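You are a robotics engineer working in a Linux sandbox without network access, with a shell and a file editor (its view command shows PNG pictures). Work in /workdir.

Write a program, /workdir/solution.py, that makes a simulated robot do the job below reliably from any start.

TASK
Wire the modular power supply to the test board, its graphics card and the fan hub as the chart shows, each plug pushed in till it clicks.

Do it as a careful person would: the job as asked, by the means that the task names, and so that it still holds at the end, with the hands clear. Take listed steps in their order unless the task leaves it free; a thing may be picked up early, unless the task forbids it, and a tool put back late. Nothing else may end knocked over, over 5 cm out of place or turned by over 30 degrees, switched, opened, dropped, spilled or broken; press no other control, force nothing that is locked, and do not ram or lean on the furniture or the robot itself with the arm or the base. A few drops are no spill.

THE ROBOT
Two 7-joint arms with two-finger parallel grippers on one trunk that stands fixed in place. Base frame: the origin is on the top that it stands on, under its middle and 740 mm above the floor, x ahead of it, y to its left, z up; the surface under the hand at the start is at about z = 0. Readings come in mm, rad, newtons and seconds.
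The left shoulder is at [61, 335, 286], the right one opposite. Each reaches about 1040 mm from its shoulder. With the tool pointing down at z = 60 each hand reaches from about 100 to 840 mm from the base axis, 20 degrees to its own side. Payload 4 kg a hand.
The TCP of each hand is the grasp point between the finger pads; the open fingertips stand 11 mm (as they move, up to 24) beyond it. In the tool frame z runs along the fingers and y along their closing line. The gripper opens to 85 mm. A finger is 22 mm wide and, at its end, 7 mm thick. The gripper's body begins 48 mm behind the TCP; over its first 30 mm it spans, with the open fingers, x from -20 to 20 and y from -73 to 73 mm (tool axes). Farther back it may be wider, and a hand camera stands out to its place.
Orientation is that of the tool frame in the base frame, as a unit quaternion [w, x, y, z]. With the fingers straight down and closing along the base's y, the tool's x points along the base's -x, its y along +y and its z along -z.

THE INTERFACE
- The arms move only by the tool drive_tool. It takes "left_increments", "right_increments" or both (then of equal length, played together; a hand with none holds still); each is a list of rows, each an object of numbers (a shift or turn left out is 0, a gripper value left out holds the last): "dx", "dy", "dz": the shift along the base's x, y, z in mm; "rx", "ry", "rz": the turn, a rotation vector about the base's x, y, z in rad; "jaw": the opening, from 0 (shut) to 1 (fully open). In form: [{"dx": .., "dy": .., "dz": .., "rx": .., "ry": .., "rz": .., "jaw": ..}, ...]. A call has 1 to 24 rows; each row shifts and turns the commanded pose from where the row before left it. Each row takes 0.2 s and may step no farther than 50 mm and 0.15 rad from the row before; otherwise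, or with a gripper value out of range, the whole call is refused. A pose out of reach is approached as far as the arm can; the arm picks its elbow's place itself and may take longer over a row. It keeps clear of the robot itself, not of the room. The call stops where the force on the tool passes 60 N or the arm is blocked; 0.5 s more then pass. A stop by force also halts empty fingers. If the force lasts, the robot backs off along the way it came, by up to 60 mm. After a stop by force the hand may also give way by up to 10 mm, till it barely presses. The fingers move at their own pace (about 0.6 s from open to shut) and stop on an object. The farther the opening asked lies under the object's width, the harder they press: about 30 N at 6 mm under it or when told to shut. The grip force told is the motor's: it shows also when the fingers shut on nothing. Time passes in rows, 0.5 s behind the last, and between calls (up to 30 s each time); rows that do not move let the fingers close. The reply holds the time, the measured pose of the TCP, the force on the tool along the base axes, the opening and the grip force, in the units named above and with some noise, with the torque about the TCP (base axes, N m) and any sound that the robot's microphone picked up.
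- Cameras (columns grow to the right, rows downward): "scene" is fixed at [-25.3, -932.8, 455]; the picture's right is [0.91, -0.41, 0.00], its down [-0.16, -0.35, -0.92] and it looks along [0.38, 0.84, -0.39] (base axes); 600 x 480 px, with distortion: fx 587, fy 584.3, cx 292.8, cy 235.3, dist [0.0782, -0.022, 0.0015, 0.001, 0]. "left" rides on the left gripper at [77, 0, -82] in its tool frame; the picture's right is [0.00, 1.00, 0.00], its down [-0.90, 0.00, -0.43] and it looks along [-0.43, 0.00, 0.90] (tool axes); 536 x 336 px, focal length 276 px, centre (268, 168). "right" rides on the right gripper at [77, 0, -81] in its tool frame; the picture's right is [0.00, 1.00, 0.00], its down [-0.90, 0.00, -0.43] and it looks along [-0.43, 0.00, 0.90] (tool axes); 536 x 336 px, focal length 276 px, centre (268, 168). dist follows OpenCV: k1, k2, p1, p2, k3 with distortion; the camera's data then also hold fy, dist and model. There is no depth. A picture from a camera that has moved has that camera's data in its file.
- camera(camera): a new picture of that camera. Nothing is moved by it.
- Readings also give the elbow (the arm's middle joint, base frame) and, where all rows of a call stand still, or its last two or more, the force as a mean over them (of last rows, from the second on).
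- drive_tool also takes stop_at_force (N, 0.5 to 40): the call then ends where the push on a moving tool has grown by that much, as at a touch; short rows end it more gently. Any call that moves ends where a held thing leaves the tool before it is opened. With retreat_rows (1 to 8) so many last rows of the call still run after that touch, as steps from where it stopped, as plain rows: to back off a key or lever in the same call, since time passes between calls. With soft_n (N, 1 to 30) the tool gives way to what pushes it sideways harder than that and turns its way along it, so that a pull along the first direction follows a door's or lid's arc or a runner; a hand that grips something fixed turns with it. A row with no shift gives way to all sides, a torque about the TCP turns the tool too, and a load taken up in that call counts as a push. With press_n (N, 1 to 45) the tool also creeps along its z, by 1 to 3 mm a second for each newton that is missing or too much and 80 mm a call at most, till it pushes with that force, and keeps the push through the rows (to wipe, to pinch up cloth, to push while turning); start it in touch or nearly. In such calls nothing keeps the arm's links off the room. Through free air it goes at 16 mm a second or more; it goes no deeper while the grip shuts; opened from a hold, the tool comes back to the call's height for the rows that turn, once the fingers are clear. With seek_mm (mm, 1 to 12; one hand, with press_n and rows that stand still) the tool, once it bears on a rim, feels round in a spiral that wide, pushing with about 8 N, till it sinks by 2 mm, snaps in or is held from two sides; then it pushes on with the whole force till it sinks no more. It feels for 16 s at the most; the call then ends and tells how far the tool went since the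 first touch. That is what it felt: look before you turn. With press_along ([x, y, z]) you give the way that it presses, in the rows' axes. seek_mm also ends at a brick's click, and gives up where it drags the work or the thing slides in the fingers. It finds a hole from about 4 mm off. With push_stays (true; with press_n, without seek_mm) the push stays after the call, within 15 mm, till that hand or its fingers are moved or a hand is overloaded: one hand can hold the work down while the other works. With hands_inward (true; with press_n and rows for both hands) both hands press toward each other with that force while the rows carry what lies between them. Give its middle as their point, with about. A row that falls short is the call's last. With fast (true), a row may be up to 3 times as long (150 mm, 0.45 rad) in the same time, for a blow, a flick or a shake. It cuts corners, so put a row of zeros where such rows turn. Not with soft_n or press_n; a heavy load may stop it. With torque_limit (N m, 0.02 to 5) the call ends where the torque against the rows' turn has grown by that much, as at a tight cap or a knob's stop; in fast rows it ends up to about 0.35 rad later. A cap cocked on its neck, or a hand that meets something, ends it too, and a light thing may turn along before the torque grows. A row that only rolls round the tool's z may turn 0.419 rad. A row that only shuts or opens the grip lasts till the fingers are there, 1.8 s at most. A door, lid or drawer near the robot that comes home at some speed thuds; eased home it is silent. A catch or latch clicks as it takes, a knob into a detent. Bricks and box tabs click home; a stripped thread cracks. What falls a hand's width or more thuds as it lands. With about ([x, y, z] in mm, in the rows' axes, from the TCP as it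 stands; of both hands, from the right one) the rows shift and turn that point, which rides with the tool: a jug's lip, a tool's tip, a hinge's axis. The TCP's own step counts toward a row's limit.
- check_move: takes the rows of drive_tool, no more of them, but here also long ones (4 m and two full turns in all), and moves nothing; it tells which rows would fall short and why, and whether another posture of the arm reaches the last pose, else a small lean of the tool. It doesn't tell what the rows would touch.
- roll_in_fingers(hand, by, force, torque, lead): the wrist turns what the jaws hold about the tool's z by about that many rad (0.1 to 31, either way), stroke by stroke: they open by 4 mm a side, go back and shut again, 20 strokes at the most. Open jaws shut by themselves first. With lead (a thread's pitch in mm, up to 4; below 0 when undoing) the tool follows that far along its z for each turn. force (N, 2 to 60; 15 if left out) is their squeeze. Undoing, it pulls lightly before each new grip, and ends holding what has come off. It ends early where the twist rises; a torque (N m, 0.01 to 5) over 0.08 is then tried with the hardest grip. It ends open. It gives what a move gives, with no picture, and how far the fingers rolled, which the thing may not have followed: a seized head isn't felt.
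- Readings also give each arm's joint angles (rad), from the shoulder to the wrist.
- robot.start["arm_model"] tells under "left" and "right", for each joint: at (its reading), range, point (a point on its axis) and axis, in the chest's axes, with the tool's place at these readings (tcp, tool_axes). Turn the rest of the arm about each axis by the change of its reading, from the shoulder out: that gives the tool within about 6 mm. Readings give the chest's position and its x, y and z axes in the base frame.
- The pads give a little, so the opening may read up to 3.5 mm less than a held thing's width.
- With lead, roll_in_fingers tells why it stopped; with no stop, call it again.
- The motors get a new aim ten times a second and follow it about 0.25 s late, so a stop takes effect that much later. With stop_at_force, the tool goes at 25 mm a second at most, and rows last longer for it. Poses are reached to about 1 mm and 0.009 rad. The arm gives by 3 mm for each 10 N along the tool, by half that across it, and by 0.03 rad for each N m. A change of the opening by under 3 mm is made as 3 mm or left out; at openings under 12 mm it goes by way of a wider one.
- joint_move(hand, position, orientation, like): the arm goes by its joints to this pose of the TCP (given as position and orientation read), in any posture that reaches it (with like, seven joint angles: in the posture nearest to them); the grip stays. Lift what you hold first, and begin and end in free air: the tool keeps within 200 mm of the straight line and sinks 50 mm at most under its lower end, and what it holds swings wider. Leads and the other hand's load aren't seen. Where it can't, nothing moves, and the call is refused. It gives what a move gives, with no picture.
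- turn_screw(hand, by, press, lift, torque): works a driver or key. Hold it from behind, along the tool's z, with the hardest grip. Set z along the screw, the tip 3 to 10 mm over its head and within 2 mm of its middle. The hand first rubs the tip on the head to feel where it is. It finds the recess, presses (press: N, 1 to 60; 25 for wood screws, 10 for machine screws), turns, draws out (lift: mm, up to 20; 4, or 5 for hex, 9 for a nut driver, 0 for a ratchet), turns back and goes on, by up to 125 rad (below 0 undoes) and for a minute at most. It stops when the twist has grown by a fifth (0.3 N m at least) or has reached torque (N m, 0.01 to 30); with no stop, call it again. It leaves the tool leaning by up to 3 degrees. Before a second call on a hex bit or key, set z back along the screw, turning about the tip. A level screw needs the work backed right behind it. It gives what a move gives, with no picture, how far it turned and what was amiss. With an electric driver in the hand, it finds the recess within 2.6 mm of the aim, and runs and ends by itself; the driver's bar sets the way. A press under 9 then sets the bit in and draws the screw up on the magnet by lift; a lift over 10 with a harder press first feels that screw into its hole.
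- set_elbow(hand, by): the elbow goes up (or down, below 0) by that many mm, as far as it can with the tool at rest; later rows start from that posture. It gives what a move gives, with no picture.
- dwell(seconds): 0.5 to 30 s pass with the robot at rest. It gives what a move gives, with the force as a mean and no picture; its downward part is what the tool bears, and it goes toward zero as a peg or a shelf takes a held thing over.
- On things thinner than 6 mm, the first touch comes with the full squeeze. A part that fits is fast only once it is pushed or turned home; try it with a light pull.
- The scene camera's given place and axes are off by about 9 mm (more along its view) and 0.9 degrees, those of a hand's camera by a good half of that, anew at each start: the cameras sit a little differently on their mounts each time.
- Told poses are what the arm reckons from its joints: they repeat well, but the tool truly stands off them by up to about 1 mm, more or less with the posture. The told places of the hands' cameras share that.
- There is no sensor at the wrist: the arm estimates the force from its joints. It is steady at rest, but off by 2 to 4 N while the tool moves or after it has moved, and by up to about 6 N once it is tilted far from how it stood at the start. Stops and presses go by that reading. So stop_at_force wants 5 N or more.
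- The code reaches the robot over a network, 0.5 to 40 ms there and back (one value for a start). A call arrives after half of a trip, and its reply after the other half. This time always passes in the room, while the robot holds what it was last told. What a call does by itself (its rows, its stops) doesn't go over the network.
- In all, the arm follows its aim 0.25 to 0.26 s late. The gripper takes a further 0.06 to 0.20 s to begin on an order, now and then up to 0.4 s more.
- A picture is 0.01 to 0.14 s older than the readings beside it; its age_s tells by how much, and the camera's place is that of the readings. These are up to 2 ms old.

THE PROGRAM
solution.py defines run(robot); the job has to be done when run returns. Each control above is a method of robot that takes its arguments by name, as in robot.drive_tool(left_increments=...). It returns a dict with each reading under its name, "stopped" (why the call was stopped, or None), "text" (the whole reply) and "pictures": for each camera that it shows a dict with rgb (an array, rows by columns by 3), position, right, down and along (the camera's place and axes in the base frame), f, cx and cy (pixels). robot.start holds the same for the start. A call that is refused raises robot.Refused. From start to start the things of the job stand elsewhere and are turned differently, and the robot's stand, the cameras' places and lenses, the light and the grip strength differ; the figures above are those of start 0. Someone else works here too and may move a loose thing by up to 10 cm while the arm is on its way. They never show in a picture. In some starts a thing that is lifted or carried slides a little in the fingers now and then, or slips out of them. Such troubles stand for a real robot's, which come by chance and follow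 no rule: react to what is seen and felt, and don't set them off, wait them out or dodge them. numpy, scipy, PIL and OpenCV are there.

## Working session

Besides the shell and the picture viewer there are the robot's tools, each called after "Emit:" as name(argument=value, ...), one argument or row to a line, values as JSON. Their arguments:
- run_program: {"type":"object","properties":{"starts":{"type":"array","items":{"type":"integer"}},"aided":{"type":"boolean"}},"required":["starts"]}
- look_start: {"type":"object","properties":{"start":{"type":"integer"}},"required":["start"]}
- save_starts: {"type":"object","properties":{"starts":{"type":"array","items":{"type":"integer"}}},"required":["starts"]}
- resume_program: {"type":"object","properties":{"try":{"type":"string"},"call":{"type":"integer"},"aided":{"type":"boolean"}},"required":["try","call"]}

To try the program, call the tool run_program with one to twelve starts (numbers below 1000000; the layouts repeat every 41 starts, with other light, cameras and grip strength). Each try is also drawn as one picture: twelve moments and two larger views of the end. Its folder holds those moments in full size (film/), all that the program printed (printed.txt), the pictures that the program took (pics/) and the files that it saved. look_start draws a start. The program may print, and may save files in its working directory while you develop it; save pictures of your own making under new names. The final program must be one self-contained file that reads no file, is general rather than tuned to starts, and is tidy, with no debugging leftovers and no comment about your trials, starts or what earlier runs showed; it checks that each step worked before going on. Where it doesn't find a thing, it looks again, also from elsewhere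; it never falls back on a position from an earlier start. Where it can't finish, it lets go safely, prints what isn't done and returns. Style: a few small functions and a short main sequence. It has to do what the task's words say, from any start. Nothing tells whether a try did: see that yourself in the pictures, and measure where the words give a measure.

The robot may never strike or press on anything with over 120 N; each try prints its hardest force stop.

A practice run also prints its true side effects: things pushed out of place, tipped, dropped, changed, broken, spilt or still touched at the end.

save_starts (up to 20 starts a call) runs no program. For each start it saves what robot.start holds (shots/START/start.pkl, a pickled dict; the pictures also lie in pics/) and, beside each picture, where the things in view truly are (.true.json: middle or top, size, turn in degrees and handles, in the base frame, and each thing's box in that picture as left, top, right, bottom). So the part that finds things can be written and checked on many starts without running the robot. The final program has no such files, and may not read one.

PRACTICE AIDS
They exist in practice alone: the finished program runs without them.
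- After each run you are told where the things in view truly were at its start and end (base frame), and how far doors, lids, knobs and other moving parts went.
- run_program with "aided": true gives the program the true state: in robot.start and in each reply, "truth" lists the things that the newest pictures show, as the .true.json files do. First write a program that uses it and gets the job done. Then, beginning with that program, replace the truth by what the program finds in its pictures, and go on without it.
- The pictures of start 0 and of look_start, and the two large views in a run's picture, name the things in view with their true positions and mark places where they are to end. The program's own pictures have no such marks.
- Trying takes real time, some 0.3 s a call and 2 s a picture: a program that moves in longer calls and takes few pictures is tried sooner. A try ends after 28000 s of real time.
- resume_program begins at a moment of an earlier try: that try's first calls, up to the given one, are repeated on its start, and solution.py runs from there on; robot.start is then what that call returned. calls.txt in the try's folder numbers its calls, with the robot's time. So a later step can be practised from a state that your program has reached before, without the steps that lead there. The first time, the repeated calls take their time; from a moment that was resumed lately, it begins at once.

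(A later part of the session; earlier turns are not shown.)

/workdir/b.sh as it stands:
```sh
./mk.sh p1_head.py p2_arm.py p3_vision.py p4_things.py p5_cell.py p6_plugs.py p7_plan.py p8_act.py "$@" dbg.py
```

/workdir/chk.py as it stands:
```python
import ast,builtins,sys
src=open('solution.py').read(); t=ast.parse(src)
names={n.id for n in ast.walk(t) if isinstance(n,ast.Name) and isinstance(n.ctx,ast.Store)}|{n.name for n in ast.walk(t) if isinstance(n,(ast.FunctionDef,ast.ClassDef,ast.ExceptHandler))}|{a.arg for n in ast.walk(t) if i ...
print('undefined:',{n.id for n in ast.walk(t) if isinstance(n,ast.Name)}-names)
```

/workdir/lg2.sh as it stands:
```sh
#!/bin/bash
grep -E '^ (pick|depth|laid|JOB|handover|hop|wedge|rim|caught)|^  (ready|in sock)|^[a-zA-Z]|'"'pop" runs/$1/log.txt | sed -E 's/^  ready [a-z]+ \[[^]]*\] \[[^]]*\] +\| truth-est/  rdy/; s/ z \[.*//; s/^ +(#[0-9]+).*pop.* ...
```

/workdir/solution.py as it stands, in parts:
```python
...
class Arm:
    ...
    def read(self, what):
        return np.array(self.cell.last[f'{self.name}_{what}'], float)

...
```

```bash
cd /workdir; cat runs/031_start44/log.txt | sed 's/{.head pan[^}]*}//' | cut -c1-170; grep -c . p8_act.py; grep -n "slip_in\|feel_rim\|push_home" p8_act.py
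```

```text
    #1 dr l 1786.0 [277.6, -135.4, 47.9] F [0.1, -0.8, 1.0] T [0.15, -0.08, -0.03] w 28.4 0.6 {'stop_at_force': 20}  
    #2 dr l 1787.5 [277.3, -135.3, 48.0] F [-0.8, -0.2, 0.4] T [-0.08, -0.27, 0.15] w 1.6 0.2   
    #3 dr l 1789.5 [246.0, -158.4, 47.8] F [-0.7, 0.1, 1.8] T [-0.02, -0.27, 0.12] w 1.6 0.1 {'stop_at_force': 20}  
    #4 dr l 1791.7 [246.5, -158.4, 25.8] F [-1.6, -0.5, 1.4] T [0.08, -0.43, 0.16] w 1.6 0.1 {'stop_at_force': 8}  
    #5 dr l 1792.8 [246.2, -158.5, 26.5] F [-2.4, -1.3, 2.4] T [0.14, -0.51, 0.01] w 28.8 0.4   
    #6 dr l 1796.1 [278.3, -133.1, 24.7] F [-1.5, 0.0, 1.8] T [-0.13, -0.35, 0.03] w 28.4 0.1 {'stop_at_force': 8}  
slip True [ 278.3 -133.1   24.7] [ 278.  -133.7   25.3]
    #7 snap 0 left
    #8 dr l 1797.3 [278.3, -133.0, 24.5] F [-1.4, -0.1, 1.9] T [-0.13, -0.32, -0.01] w 3.2 0.0   
jaws 3.2
    #9 dr l 1799.4 [278.0, -133.0, 64.7] F [-0.7, -0.5, 0.4] T [-0.03, -0.27, 0.14] w 3.2 0.0 {'stop_at_force': 20}  
    #10 snap 1 left
297
47:def slip_in(arm, grip, held):
78:    if not (arm.ease(held @ grip.pose) or slip_in(arm, grip, held)):
167:def feel_rim(job, arm, y):
179:    rim = feel_rim(job, arm, 4.2)
181:        rim = min(rim, feel_rim(job, arm, -4.2), key=abs)
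199:def push_home(job, arm, entry):
251:            push_home(job, arm, entry)
```

```bash
cd /workdir; ./b.sh; python3 chk.py; cp p*.py bak/; python3 -c "import ast;ast.parse(open('solution.py').read())"; df -h /workdir | tail -1; du -sh runs
```

```text
undefined: set()
/dev/vda        252G  7.8G   74G  10% /
6.2G	runs
```

Emit:
run_program(
  starts=[83,84,86,87,88,89,90,93,95,97,98,100],
  aided=true,
)

```text
start 83: the program ran to its end; ended at 3910 s after 1830 calls; force stops 0; side effects: none; picture: runs/032_start83/film.png
truly, at the start (base frame, mm): twenty-four-pin power lead middle [401.0, -305.0, 6.0]; black twenty-four-pin plug middle [499.0, -271.0, 7.0], turned -96.0 degrees; black twenty-four-pin plug middle [490.0, -357.0, 7.0], turned -96.0 degrees; eight-pin power lead middle [292.0, 207.0, 4.0]; white eight-pin plug middle [382.0, 283.0, 7.0], turned -62.0 degrees; white eight-pin plug middle [406.0, 237.0, 7.0], turned -62.0 degrees; six-pin power lead middle [296.0, 325.0, 4.0]; red six-pin plug middle [393.0, 378.0, 7.0], turned -74.0 degrees; red six-pin plug middle [406.0, 330.0, 7.0], turned -74.0 degrees; four-pin power lead middle [227.0, -545.0, 3.0]; blue four-pin plug middle [289.0, -472.0, 7.0], turned -57.0 degrees; blue four-pin plug middle [318.0, -518.0, 7.0], turned -57.0 degrees; wiring chart middle [607.0, 213.0, 133.0], turned -96.0 degrees
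truly, at the end (base frame, mm): twenty-four-pin power lead middle [349.0, -59.0, 87.0]; black twenty-four-pin plug middle [397.0, -7.0, 42.0], turned -180.0 degrees; black twenty-four-pin plug middle [418.0, -107.0, 33.0], turned -91.0 degrees; eight-pin power lead middle [308.0, 202.0, 7.0]; white eight-pin plug middle [417.0, 261.0, 8.0], turned -57.0 degrees; white eight-pin plug middle [388.0, 262.0, 7.0], turned -48.0 degrees; six-pin power lead middle [327.0, -105.0, 100.0]; red six-pin plug middle [419.0, -182.0, 66.0], turned -92.0 degrees; red six-pin plug middle [299.0, 12.0, 126.0], turned 89.0 degrees; four-pin power lead middle [343.0, -156.0, 56.0]; blue four-pin plug middle [279.0, -143.0, 36.0], turned -90.0 degrees; blue four-pin plug middle [419.0, -183.0, 31.0], turned -90.0 degrees
6 ok; 0 pops; opped ; whi-p:left arm was stopped: stopped ; whi-p:left arm was stopped: stopped ; whi-p:left arm was stopped: stopped ; whi-p:left arm was stopped: stopped ; whi-p:jaws missed the plug; whi-p:left arm was stopped: stopped ; whi-p:left arm was stopped: stopped ; red-p:left arm was stopped: stopped

start 84: the program ran to its end; ended at 1697 s after 836 calls; force stops 0; side effects: none; picture: runs/032_start84/film.png
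truly, at the start (base frame, mm): twenty-four-pin power lead middle [281.0, -302.0, 6.0]; black twenty-four-pin plug middle [354.0, -228.0, 7.0], turned -69.0 degrees; black twenty-four-pin plug middle [384.0, -309.0, 7.0], turned -69.0 degrees; eight-pin power lead middle [220.0, 249.0, 4.0]; white eight-pin plug middle [336.0, 263.0, 7.0], turned -96.0 degrees; white eight-pin plug middle [331.0, 212.0, 7.0], turned -96.0 degrees; six-pin power lead middle [236.0, 339.0, 4.0]; red six-pin plug middle [318.0, 412.0, 7.0], turned -62.0 degrees; red six-pin plug middle [342.0, 368.0, 7.0], turned -62.0 degrees; four-pin power lead middle [462.0, -406.0, 3.0]; blue four-pin plug middle [553.0, -436.0, 7.0], turned -125.0 degrees; blue four-pin plug middle [522.0, -480.0, 7.0], turned -125.0 degrees; wiring chart middle [599.0, 243.0, 133.0], turned -82.0 degrees
truly, at the end (base frame, mm): twenty-four-pin power lead middle [353.0, -39.0, 76.0]; black twenty-four-pin plug middle [418.0, -107.0, 32.0], turned -91.0 degrees; eight-pin power lead middle [371.0, 13.0, 99.0]; white eight-pin plug middle [463.0, 117.0, 42.0], turned -89.0 degrees; white eight-pin plug middle [419.0, -107.0, 66.0], turned -90.0 degrees; six-pin power lead middle [327.0, -81.0, 111.0]; red six-pin plug middle [419.0, -183.0, 66.0], turned -89.0 degrees; red six-pin plug middle [300.0, 12.0, 126.0], turned 90.0 degrees; four-pin power lead middle [291.0, -158.0, 46.0]; blue four-pin plug middle [419.0, -183.0, 32.0], turned -89.0 degrees; blue four-pin plug middle [279.0, -143.0, 36.0], turned -90.0 degrees
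8 ok; 0 pops; bla-p:plug slipped out of the finger; whi-p:plug slipped out of the finger

start 86: the program ran to its end; ended at 1778 s after 886 calls; force stops 0; side effects: none; picture: runs/032_start86/film.png
truly, at the start (base frame, mm): twenty-four-pin power lead middle [243.0, -254.0, 6.0]; black twenty-four-pin plug middle [346.0, -262.0, 7.0], turned -119.0 degrees; black twenty-four-pin plug middle [305.0, -338.0, 7.0], turned -119.0 degrees; eight-pin power lead middle [226.0, 225.0, 4.0]; white eight-pin plug middle [343.0, 236.0, 7.0], turned -97.0 degrees; white eight-pin plug middle [336.0, 185.0, 7.0], turned -97.0 degrees; six-pin power lead middle [236.0, 353.0, 4.0]; red six-pin plug middle [346.0, 358.0, 7.0], turned -100.0 degrees; red six-pin plug middle [336.0, 309.0, 7.0], turned -100.0 degrees; four-pin power lead middle [448.0, -310.0, 3.0]; blue four-pin plug middle [539.0, -282.0, 7.0], turned -89.0 degrees; blue four-pin plug middle [540.0, -336.0, 7.0], turned -89.0 degrees; wiring chart middle [599.0, 257.0, 133.0], turned -89.0 degrees
truly, at the end (base frame, mm): twenty-four-pin power lead middle [351.0, -39.0, 75.0]; black twenty-four-pin plug middle [418.0, -107.0, 32.0], turned -91.0 degrees; black twenty-four-pin plug middle [397.0, -7.0, 42.0], turned 180.0 degrees; eight-pin power lead middle [417.0, -8.0, 71.0]; white eight-pin plug middle [464.0, 116.0, 42.0], turned -89.0 degrees; white eight-pin plug middle [419.0, -107.0, 66.0], turned -90.0 degrees; six-pin power lead middle [310.0, -76.0, 114.0]; red six-pin plug middle [419.0, -183.0, 66.0], turned -89.0 degrees; red six-pin plug middle [299.0, 13.0, 127.0], turned 90.0 degrees; four-pin power lead middle [332.0, -144.0, 57.0]; blue four-pin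 plug middle [278.0, -143.0, 36.0], turned -90.0 degrees; blue four-pin plug middle [419.0, -183.0, 31.0], turned -91.0 degrees
8 ok; 0 pops; blu-f:no hand can get at the blue pl; blu-f:plug must be taken anew; red-p:jaws missed the plug

start 87: the program ran to its end; ended at 3844 s after 1949 calls; force stops 1, the hardest at 60 N; side effects: none; picture: runs/032_start87/film.png
truly, at the start (base frame, mm): twenty-four-pin power lead middle [216.0, -209.0, 13.0]; black twenty-four-pin plug middle [319.0, -207.0, 9.0], turned -115.0 degrees; black twenty-four-pin plug middle [282.0, -292.0, 7.0], turned -116.0 degrees; eight-pin power lead middle [216.0, 224.0, 4.0]; white eight-pin plug middle [333.0, 231.0, 7.0], turned -99.0 degrees; white eight-pin plug middle [325.0, 180.0, 7.0], turned -99.0 degrees; six-pin power lead middle [200.0, 317.0, 4.0]; red six-pin plug middle [310.0, 319.0, 7.0], turned -102.0 degrees; red six-pin plug middle [299.0, 270.0, 7.0], turned -102.0 degrees; four-pin power lead middle [413.0, -376.0, 3.0]; blue four-pin plug middle [507.0, -392.0, 7.0], turned -116.0 degrees; blue four-pin plug middle [483.0, -440.0, 7.0], turned -116.0 degrees; wiring chart middle [548.0, 147.0, 133.0], turned -90.0 degrees
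truly, at the end (base frame, mm): twenty-four-pin power lead middle [301.0, -89.0, 77.0]; black twenty-four-pin plug middle [368.0, -157.0, 33.0], turned -91.0 degrees; black twenty-four-pin plug middle [347.0, -57.0, 42.0], turned 180.0 degrees; eight-pin power lead middle [304.0, -186.0, 25.0]; white eight-pin plug middle [369.0, -157.0, 65.0], turned -90.0 degrees; white eight-pin plug middle [289.0, -117.0, 13.0], turned 66.0 degrees; six-pin power lead middle [296.0, -119.0, 112.0]; red six-pin plug middle [369.0, -233.0, 66.0], turned -90.0 degrees; red six-pin plug middle [250.0, -38.0, 126.0], turned 90.0 degrees; four-pin power lead middle [242.0, -210.0, 42.0]; blue four-pin plug middle [369.0, -233.0, 32.0], turned -90.0 degrees; blue four-pin plug middle [229.0, -193.0, 36.0], turned -90.0 degrees
7 ok; 0 pops; ssed the plug; whi-t:jaws missed the plug; whi-t:plug must be taken anew; whi-t:plug did not click; whi-t:plug must be taken anew; whi-t:plug did not click; whi-p:no hand can get at the white p; whi-p:no hand can get at the white p; whi-p:no hand can get at the white p; whi-p:plug must be taken anew

start 88: the program ran to its end; ended at 1374 s after 703 calls; force stops 0; side effects: none; picture: runs/032_start88/film.png
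truly, at the start (base frame, mm): twenty-four-pin power lead middle [309.0, -234.0, 6.0]; black twenty-four-pin plug middle [412.0, -233.0, 7.0], turned -114.0 degrees; black twenty-four-pin plug middle [378.0, -312.0, 7.0], turned -114.0 degrees; eight-pin power lead middle [256.0, 274.0, 4.0]; white eight-pin plug middle [360.0, 327.0, 7.0], turned -76.0 degrees; white eight-pin plug middle [373.0, 277.0, 7.0], turned -76.0 degrees; six-pin power lead middle [337.0, 379.0, 4.0]; red six-pin plug middle [441.0, 382.0, 7.0], turned -91.0 degrees; red six-pin plug middle [440.0, 332.0, 7.0], turned -91.0 degrees; four-pin power lead middle [343.0, -366.0, 3.0]; blue four-pin plug middle [440.0, -345.0, 7.0], turned -109.0 degrees; blue four-pin plug middle [422.0, -396.0, 7.0], turned -109.0 degrees; wiring chart middle [622.0, 265.0, 133.0], turned -94.0 degrees
truly, at the end (base frame, mm): twenty-four-pin power lead middle [352.0, 11.0, 77.0]; black twenty-four-pin plug middle [418.0, -57.0, 33.0], turned -91.0 degrees; black twenty-four-pin plug middle [397.0, 43.0, 42.0], turned 180.0 degrees; eight-pin power lead middle [374.0, 61.0, 98.0]; white eight-pin plug middle [418.0, -56.0, 66.0], turned -93.0 degrees; six-pin power lead middle [354.0, -27.0, 113.0]; red six-pin plug middle [419.0, -133.0, 66.0], turned -90.0 degrees; four-pin power lead middle [294.0, -126.0, 44.0]; blue four-pin plug middle [419.0, -133.0, 32.0], turned -91.0 degrees; red seal ring middle [156.0, -750.0, 15.0], turned -90.0 degrees
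8 ok; 0 pops;

start 89: the program ran to its end; ended at 1526 s after 771 calls; force stops 0; side effects: none; picture: runs/032_start89/film.png
truly, at the start (base frame, mm): twenty-four-pin power lead middle [235.0, -265.0, 6.0]; black twenty-four-pin plug middle [336.0, -246.0, 7.0], turned -104.0 degrees; black twenty-four-pin plug middle [316.0, -330.0, 7.0], turned -104.0 degrees; eight-pin power lead middle [214.0, 249.0, 4.0]; white eight-pin plug middle [330.0, 267.0, 7.0], turned -94.0 degrees; white eight-pin plug middle [326.0, 215.0, 7.0], turned -94.0 degrees; six-pin power lead middle [327.0, 314.0, 4.0]; red six-pin plug middle [431.0, 303.0, 7.0], turned -100.0 degrees; red six-pin plug middle [422.0, 254.0, 7.0], turned -100.0 degrees; four-pin power lead middle [284.0, -428.0, 3.0]; blue four-pin plug middle [376.0, -454.0, 7.0], turned -122.0 degrees; blue four-pin plug middle [347.0, -500.0, 7.0], turned -122.0 degrees; wiring chart middle [571.0, 191.0, 133.0], turned -91.0 degrees
truly, at the end (base frame, mm): twenty-four-pin power lead middle [309.0, -30.0, 74.0]; black twenty-four-pin plug middle [369.0, -107.0, 33.0], turned -90.0 degrees; black twenty-four-pin plug middle [347.0, -7.0, 42.0], turned -180.0 degrees; eight-pin power lead middle [323.0, 15.0, 72.0]; white eight-pin plug middle [369.0, -107.0, 66.0], turned -91.0 degrees; white eight-pin plug middle [413.0, 117.0, 42.0], turned -89.0 degrees; six-pin power lead middle [300.0, -68.0, 108.0]; red six-pin plug middle [369.0, -183.0, 66.0], turned -91.0 degrees; red six-pin plug middle [249.0, 12.0, 126.0], turned 90.0 degrees; four-pin power lead middle [250.0, -139.0, 43.0]; blue four-pin plug middle [369.0, -183.0, 32.0], turned -90.0 degrees; blue four-pin plug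 middle [230.0, -143.0, 36.0], turned -90.0 degrees
8 ok; 0 pops; whi-t:right arm was stopped: stopped

start 90: the program ran to its end; ended at 1654 s after 846 calls; force stops 0; side effects: none; picture: runs/032_start90/film.png
truly, at the start (base frame, mm): twenty-four-pin power lead middle [287.0, -305.0, 6.0]; black twenty-four-pin plug middle [386.0, -274.0, 7.0], turned -97.0 degrees; black twenty-four-pin plug middle [375.0, -360.0, 7.0], turned -97.0 degrees; eight-pin power lead middle [250.0, 229.0, 4.0]; white eight-pin plug middle [366.0, 247.0, 7.0], turned -94.0 degrees; white eight-pin plug middle [362.0, 195.0, 7.0], turned -94.0 degrees; six-pin power lead middle [268.0, 345.0, 4.0]; red six-pin plug middle [339.0, 428.0, 7.0], turned -53.0 degrees; red six-pin plug middle [369.0, 388.0, 7.0], turned -53.0 degrees; four-pin power lead middle [429.0, -378.0, 3.0]; blue four-pin plug middle [474.0, -290.0, 7.0], turned -52.0 degrees; blue four-pin plug middle [507.0, -333.0, 7.0], turned -52.0 degrees; wiring chart middle [619.0, 184.0, 133.0], turned -89.0 degrees
truly, at the end (base frame, mm): twenty-four-pin power lead middle [360.0, -30.0, 71.0]; black twenty-four-pin plug middle [419.0, -107.0, 32.0], turned -90.0 degrees; black twenty-four-pin plug middle [397.0, -7.0, 42.0], turned -180.0 degrees; eight-pin power lead middle [406.0, -7.0, 91.0]; white eight-pin plug middle [463.0, 117.0, 42.0], turned -90.0 degrees; white eight-pin plug middle [418.0, -106.0, 66.0], turned -93.0 degrees; six-pin power lead middle [349.0, -70.0, 108.0]; red six-pin plug middle [418.0, -183.0, 65.0], turned -89.0 degrees; red six-pin plug middle [300.0, 12.0, 126.0], turned 91.0 degrees; four-pin power lead middle [291.0, -165.0, 45.0]; blue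 four-pin plug middle [419.0, -183.0, 32.0], turned -91.0 degrees; blue four-pin plug middle [279.0, -143.0, 36.0], turned -90.0 degrees
8 ok; 0 pops; bla-t:right arm was stopped: stopped; whi-p:plug must be taken anew; red-p:plug must be taken anew

start 93: the program ran to its end; ended at 1548 s after 779 calls; force stops 0; side effects: none; picture: runs/032_start93/film.png
truly, at the start (base frame, mm): twenty-four-pin power lead middle [262.0, -321.0, 6.0]; black twenty-four-pin plug middle [340.0, -253.0, 7.0], turned -73.0 degrees; black twenty-four-pin plug middle [364.0, -335.0, 7.0], turned -73.0 degrees; eight-pin power lead middle [216.0, 244.0, 4.0]; white eight-pin plug middle [325.0, 287.0, 7.0], turned -81.0 degrees; white eight-pin plug middle [333.0, 236.0, 7.0], turned -81.0 degrees; six-pin power lead middle [352.0, 313.0, 4.0]; red six-pin plug middle [434.0, 346.0, 7.0], turned -54.0 degrees; red six-pin plug middle [463.0, 306.0, 7.0], turned -54.0 degrees; four-pin power lead middle [395.0, -387.0, 3.0]; blue four-pin plug middle [487.0, -355.0, 7.0], turned -93.0 degrees; blue four-pin plug middle [484.0, -409.0, 7.0], turned -93.0 degrees; wiring chart middle [639.0, 235.0, 133.0], turned -91.0 degrees
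truly, at the end (base frame, mm): twenty-four-pin power lead middle [351.0, -38.0, 74.0]; black twenty-four-pin plug middle [418.0, -107.0, 32.0], turned -92.0 degrees; black twenty-four-pin plug middle [397.0, -7.0, 42.0], turned -180.0 degrees; eight-pin power lead middle [375.0, 12.0, 96.0]; white eight-pin plug middle [418.0, -106.0, 66.0], turned -93.0 degrees; white eight-pin plug middle [463.0, 117.0, 42.0], turned -91.0 degrees; six-pin power lead middle [374.0, -66.0, 104.0]; red six-pin plug middle [419.0, -183.0, 66.0], turned -90.0 degrees; four-pin power lead middle [295.0, -147.0, 44.0]; blue four-pin plug middle [419.0, -183.0, 32.0], turned -90.0 degrees; blue four-pin plug middle [279.0, -143.0, 36.0], turned -90.0 degrees
8 ok; 0 pops; red-p:left arm was stopped: stopped

start 95: the program ran to its end; ended at 2389 s after 1206 calls; force stops 0; side effects: none; picture: runs/032_start95/film.png
truly, at the start (base frame, mm): twenty-four-pin power lead middle [354.0, -301.0, 6.0]; black twenty-four-pin plug middle [454.0, -271.0, 7.0], turned -98.0 degrees; black twenty-four-pin plug middle [442.0, -356.0, 7.0], turned -98.0 degrees; eight-pin power lead middle [285.0, 211.0, 4.0]; white eight-pin plug middle [398.0, 241.0, 7.0], turned -88.0 degrees; white eight-pin plug middle [400.0, 189.0, 7.0], turned -88.0 degrees; six-pin power lead middle [278.0, 353.0, 4.0]; red six-pin plug middle [382.0, 389.0, 7.0], turned -84.0 degrees; red six-pin plug middle [387.0, 339.0, 7.0], turned -84.0 degrees; four-pin power lead middle [478.0, -365.0, 3.0]; blue four-pin plug middle [541.0, -306.0, 7.0], turned -109.0 degrees; blue four-pin plug middle [523.0, -358.0, 7.0], turned -109.0 degrees; wiring chart middle [608.0, 243.0, 133.0],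 turned -85.0 degrees
truly, at the end (base frame, mm): twenty-four-pin power lead middle [348.0, -60.0, 86.0]; black twenty-four-pin plug middle [397.0, -7.0, 42.0], turned 180.0 degrees; black twenty-four-pin plug middle [418.0, -107.0, 33.0], turned -91.0 degrees; eight-pin power lead middle [416.0, 0.0, 71.0]; white eight-pin plug middle [418.0, -107.0, 65.0], turned -91.0 degrees; six-pin power lead middle [340.0, -96.0, 94.0]; red six-pin plug middle [419.0, -183.0, 65.0], turned -91.0 degrees; four-pin power lead middle [297.0, -189.0, 42.0]; blue four-pin plug middle [419.0, -183.0, 32.0], turned -90.0 degrees; blue four-pin plug middle [278.0, -143.0, 36.0], turned -90.0 degrees
9 ok; 1 pops; bla-t:something is in the way of the; bla-t:plug must be taken anew; red-p:no free way for the left arm; the red plug came out of the test bo; red-p:plug must be taken anew; red-p:right arm was stopped: stopped

start 97: the program ran to its end; ended at 1456 s after 741 calls; force stops 0; side effects: none; picture: runs/032_start97/film.png
truly, at the start (base frame, mm): twenty-four-pin power lead middle [230.0, -243.0, 6.0]; black twenty-four-pin plug middle [333.0, -247.0, 7.0], turned -117.0 degrees; black twenty-four-pin plug middle [295.0, -324.0, 7.0], turned -117.0 degrees; eight-pin power lead middle [337.0, 247.0, 8.0]; white eight-pin plug middle [457.0, 236.0, 7.0], turned -106.0 degrees; white eight-pin plug middle [436.0, 190.0, 7.0], turned -105.0 degrees; six-pin power lead middle [283.0, 282.0, 4.0]; red six-pin plug middle [351.0, 368.0, 7.0], turned -52.0 degrees; red six-pin plug middle [382.0, 329.0, 7.0], turned -52.0 degrees; four-pin power lead middle [242.0, -481.0, 3.0]; blue four-pin plug middle [332.0, -450.0, 7.0], turned -87.0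 degrees; blue four-pin plug middle [335.0, -504.0, 7.0], turned -87.0 degrees; wiring chart middle [617.0, 254.0, 133.0], turned -90.0 degrees
truly, at the end (base frame, mm): twenty-four-pin power lead middle [351.0, -39.0, 75.0]; black twenty-four-pin plug middle [418.0, -107.0, 32.0], turned -91.0 degrees; black twenty-four-pin plug middle [397.0, -7.0, 42.0], turned -180.0 degrees; eight-pin power lead middle [415.0, -5.0, 73.0]; white eight-pin plug middle [464.0, 116.0, 42.0], turned -90.0 degrees; white eight-pin plug middle [419.0, -107.0, 66.0], turned -92.0 degrees; six-pin power lead middle [333.0, -100.0, 114.0]; red six-pin plug middle [419.0, -183.0, 66.0], turned -90.0 degrees; four-pin power lead middle [296.0, -144.0, 44.0]; blue four-pin plug middle [419.0, -183.0, 32.0], turned -90.0 degrees; blue four-pin plug middle [279.0, -143.0, 36.0], turned -90.0 degrees
8 ok; 0 pops;

start 98: the program ran to its end; ended at 2447 s after 1320 calls; force stops 0; side effects: none; picture: runs/032_start98/film.png
truly, at the start (base frame, mm): twenty-four-pin power lead middle [282.0, -245.0, 7.0]; black twenty-four-pin plug middle [365.0, -182.0, 7.0], turned -77.0 degrees; black twenty-four-pin plug middle [384.0, -266.0, 7.0], turned -77.0 degrees; eight-pin power lead middle [232.0, 273.0, 4.0]; white eight-pin plug middle [348.0, 255.0, 7.0], turned -112.0 degrees; white eight-pin plug middle [329.0, 207.0, 7.0], turned -112.0 degrees; six-pin power lead middle [237.0, 368.0, 4.0]; red six-pin plug middle [335.0, 417.0, 7.0], turned -77.0 degrees; red six-pin plug middle [347.0, 368.0, 7.0], turned -77.0 degrees; four-pin power lead middle [281.0, -444.0, 3.0]; blue four-pin plug middle [377.0, -449.0, 7.0], turned -110.0 degrees; blue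 four-pin plug middle [359.0, -500.0, 7.0], turned -110.0 degrees; wiring chart middle [637.0, 181.0, 133.0], turned -90.0 degrees
truly, at the end (base frame, mm): twenty-four-pin power lead middle [369.0, -23.0, 62.0]; black twenty-four-pin plug middle [418.0, -107.0, 32.0], turned -91.0 degrees; black twenty-four-pin plug middle [397.0, -6.0, 42.0], turned -180.0 degrees; eight-pin power lead middle [405.0, -2.0, 93.0]; white eight-pin plug middle [464.0, 117.0, 42.0], turned -89.0 degrees; white eight-pin plug middle [418.0, -107.0, 66.0], turned -89.0 degrees; six-pin power lead middle [333.0, -79.0, 100.0]; red six-pin plug middle [419.0, -183.0, 66.0], turned -90.0 degrees; red six-pin plug middle [300.0, 11.0, 127.0], turned 90.0 degrees; four-pin power lead middle [300.0, -137.0, 49.0]; blue four-pin plug middle [418.0, -183.0, 32.0], turned -91.0 degrees; blue four-pin plug middle [279.0, -143.0, 36.0], turned -90.0 degrees
8 ok; 0 pops; bla-p:plug slipped out of the finger; bla-t:something is in the way of the; bla-t:plug did not click; blu-f:plug did not click; whi-p:plug has turned in the fingers

start 100: the program ran to its end; ended at 1481 s after 818 calls; force stops 0; side effects: none; picture: runs/032_start100/film.png
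truly, at the start (base frame, mm): twenty-four-pin power lead middle [276.0, -242.0, 7.0]; black twenty-four-pin plug middle [372.0, -198.0, 7.0], turned -93.0 degrees; black twenty-four-pin plug middle [368.0, -283.0, 7.0], turned -92.0 degrees; eight-pin power lead middle [201.0, 254.0, 4.0]; white eight-pin plug middle [317.0, 272.0, 7.0], turned -94.0 degrees; white eight-pin plug middle [313.0, 220.0, 7.0], turned -94.0 degrees; six-pin power lead middle [314.0, 325.0, 4.0]; red six-pin plug middle [422.0, 347.0, 7.0], turned -92.0 degrees; red six-pin plug middle [421.0, 297.0, 7.0], turned -92.0 degrees; four-pin power lead middle [398.0, -397.0, 3.0]; blue four-pin plug middle [474.0, -339.0, 7.0], turned -69.0 degrees; blue four-pin plug middle [494.0, -389.0, 7.0], turned -69.0 degrees; wiring chart middle [607.0, 209.0, 133.0], turned -80.0 degrees
truly, at the end (base frame, mm): twenty-four-pin power lead middle [399.0, -33.0, 62.0]; black twenty-four-pin plug middle [418.0, -107.0, 32.0], turned -91.0 degrees; black twenty-four-pin plug middle [397.0, -6.0, 42.0], turned 180.0 degrees; eight-pin power lead middle [394.0, 0.0, 59.0]; white eight-pin plug middle [419.0, -107.0, 66.0], turned -89.0 degrees; white eight-pin plug middle [464.0, 117.0, 42.0], turned -90.0 degrees; six-pin power lead middle [350.0, -68.0, 109.0]; red six-pin plug middle [419.0, -183.0, 66.0], turned -90.0 degrees; red six-pin plug middle [300.0, 12.0, 127.0], turned 90.0 degrees; four-pin power lead middle [295.0, -146.0, 43.0]; blue four-pin plug middle [419.0, -183.0, 32.0], turned -90.0 degrees; blue four-pin plug middle [280.0, -143.0, 36.0], turned -90.0 degrees
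8 ok; 0 pops;
```

```bash
cd /workdir; for s in 83 87 95 98; do echo "== $s"; ./lg2.sh 032_start$s | grep -E 'XX|POP' | cut -c1-260; done
```

```text
== 83
 |table r lead 0 120 |XX bla-t plug must be taken anew |laid 384 -296
 |table r lead -15 122 |XX bla-t plug must be taken anew |laid 355 -288
 |handover l nose 0 45 |handover 19 |XX whi-t left arm was stopped: stopped (left hand): the held
 |handover l nose 10 58 |handover 21 |XX whi-t left arm was stopped: stopped (left hand): the held
 |handover r nose 30 62 |handover 22 |XX whi-t right arm was stopped: stopped (right hand): the he
 |handover l nose 10 58 |handover 21 |XX whi-t left arm was stopped: stopped (left hand): the held
 |handover l nose 0 62 |handover 20 |XX whi-t left arm was stopped: stopped (left hand): the held
 |handover l nose 0 68 |handover 21 |XX whi-t left arm was stopped: stopped (left hand): the held
 |handover l nose 20 77 |handover 19 |XX whi-t left arm was stopped: stopped (left hand): the held
 |handover l nose -10 87 |handover 21 |XX whi-t left arm was stopped: stopped (left hand): the held
 |handover l nose 0 81 |handover 21 |XX whi-t left arm was stopped: stopped (left hand): the held
 |handover l nose 0 85 |handover 20 |XX whi-t jaws missed the plug
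 |socket l body 0 61 |XX whi-p left arm was stopped: stopped (left hand): the held
 |socket l body 0 60 |XX whi-p left arm was stopped: stopped (left hand): the held
 |socket l body 0 66 |XX whi-p left arm was stopped: stopped (left hand): the held
 |socket l body 0 78 |XX whi-p left arm was stopped: stopped (left hand): the held
 |socket l body -10 87 |XX whi-p left arm was stopped: stopped (left hand): the held
 |socket l body -20 78 |XX whi-p left arm was stopped: stopped (left hand): the held
 |socket l body -30 93 |XX whi-p left arm was stopped: stopped (left hand): the held
 |handover l nose -10 89 |XX whi-p jaws missed the plug
 |handover l nose -20 90 |handover 22 |XX whi-p left arm was stopped: stopped (left hand): the held
 |socket l body -20 85 |XX whi-p left arm was stopped: stopped (left hand): the held
 |handover l nose 150 102 |handover 35 |XX red-p left arm was stopped: stopped in row 4 (left hand): |laid 177 -80
== 87
 |handover l nose 0 52 |handover 25 |XX whi-t left arm was stopped: stopped (left hand): the arm 
 |handover r nose 170 59 |handover 20 |rdy [4.1 -0.6 2.3] y0 t14 |rim -2.9 |rim -4.0~0.5~2.0 |d8.1 F |caught 0.9 |wedge [12.7 23.7] 0 |XX whi-t plug did not click
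 |in?-0.41,-0.9 |handover l nose 20 61 |handover 21 |rdy [-0.9 -0.5 -1.2] y1 t2 |rim -6.1 |rim -2.5~0.2~0.0~0.3~0.3~1.9~-4.2~-1.6~-1.3~-0.6~-1.3~-0.6~-0.2~-0.3 |rdy [-2.6 -0.7 0.1] y0 t2 |rim -13.9 |rim -2.6~3.4 |d1.7 F |caught 1.1 |wedge [8.6 11.8] 0 |XX whi-
 |in?-0.23,-2.6 |table l lead 45 102 |XX whi-t jaws missed the plug
 |table l lead 45 111 |XX whi-t jaws missed the plug
 |table l lead 0 114 |XX whi-t jaws missed the plug
 |table l lead 0 125 |XX whi-t plug must be taken anew |laid 365 291
 |handover l nose 10 73 |handover 24 |rdy [0.4 -0.7 5.8] y1 t2 |rim -0.7~2.9 |d4.2 F |caught 0.9 |wedge [11.9 26.9] 0 |XX whi-t plug did not click
 |in?-0.69,-8.2 |table l body 50 100 |XX whi-t plug must be taken anew |laid 375 293
 |socket r body 80 53 |rdy [1.1 -1.3 3.6] y-1 t5 |rim 0.1~2.7 |d7.3 F |caught 1.2 |wedge [10.3 15.9] 0 |XX whi-t plug did not click
 |XX whi-p no hand can get at the white plug
 |XX whi-p no hand can get at the white plug
 |XX whi-p no hand can get at the white plug
 |table l lead 0 160 |XX whi-p plug must be taken anew |laid 223 213
== 95
 |table r body 0 113 |XX bla-t something is in the way of the fingers
 |table r lead 0 123 |XX bla-t plug must be taken anew |laid 374 -274
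 |handover r flat 10 97 |handover 27 |XX red-p no free way for the left arm |POP#910 |laid 161 122 |in?-0.89,0.1 |the red plug came out of the test board
 |table l lead 45 142 |XX red-p plug must be taken anew
 |handover r flat 10 93 |handover 25 |XX red-p right arm was stopped: stopped (right hand): the he
== 98
 |socket r body 0 27 |XX bla-p plug slipped out of the fingers
 |handover r nose 0 72 |XX bla-t something is in the way of the fingers
 |handover r nose 10 85 |handover 32 |rdy [1.8 -0. 2.5] y-90 t2 |rim -0.2~0.0~0.2~3.8 |d6.6 F |caught 0.3 |wedge [6.8 19.1] 0 |XX bla-t plug did not click
 |handover r nose 0 62 |handover 21 |rdy [1.7 0. 3. ] y0 t2 |rim -0.4~0.9~0.6~0.8~0.2~0.8~3.3 |d6.1 F |caught 1.0 |wedge [4.3 24.2] 0 |XX blu-f plug did not click
 |handover r flat 160 90 |handover 34 |XX whi-p plug has turned in the fingers |laid 354 300
```

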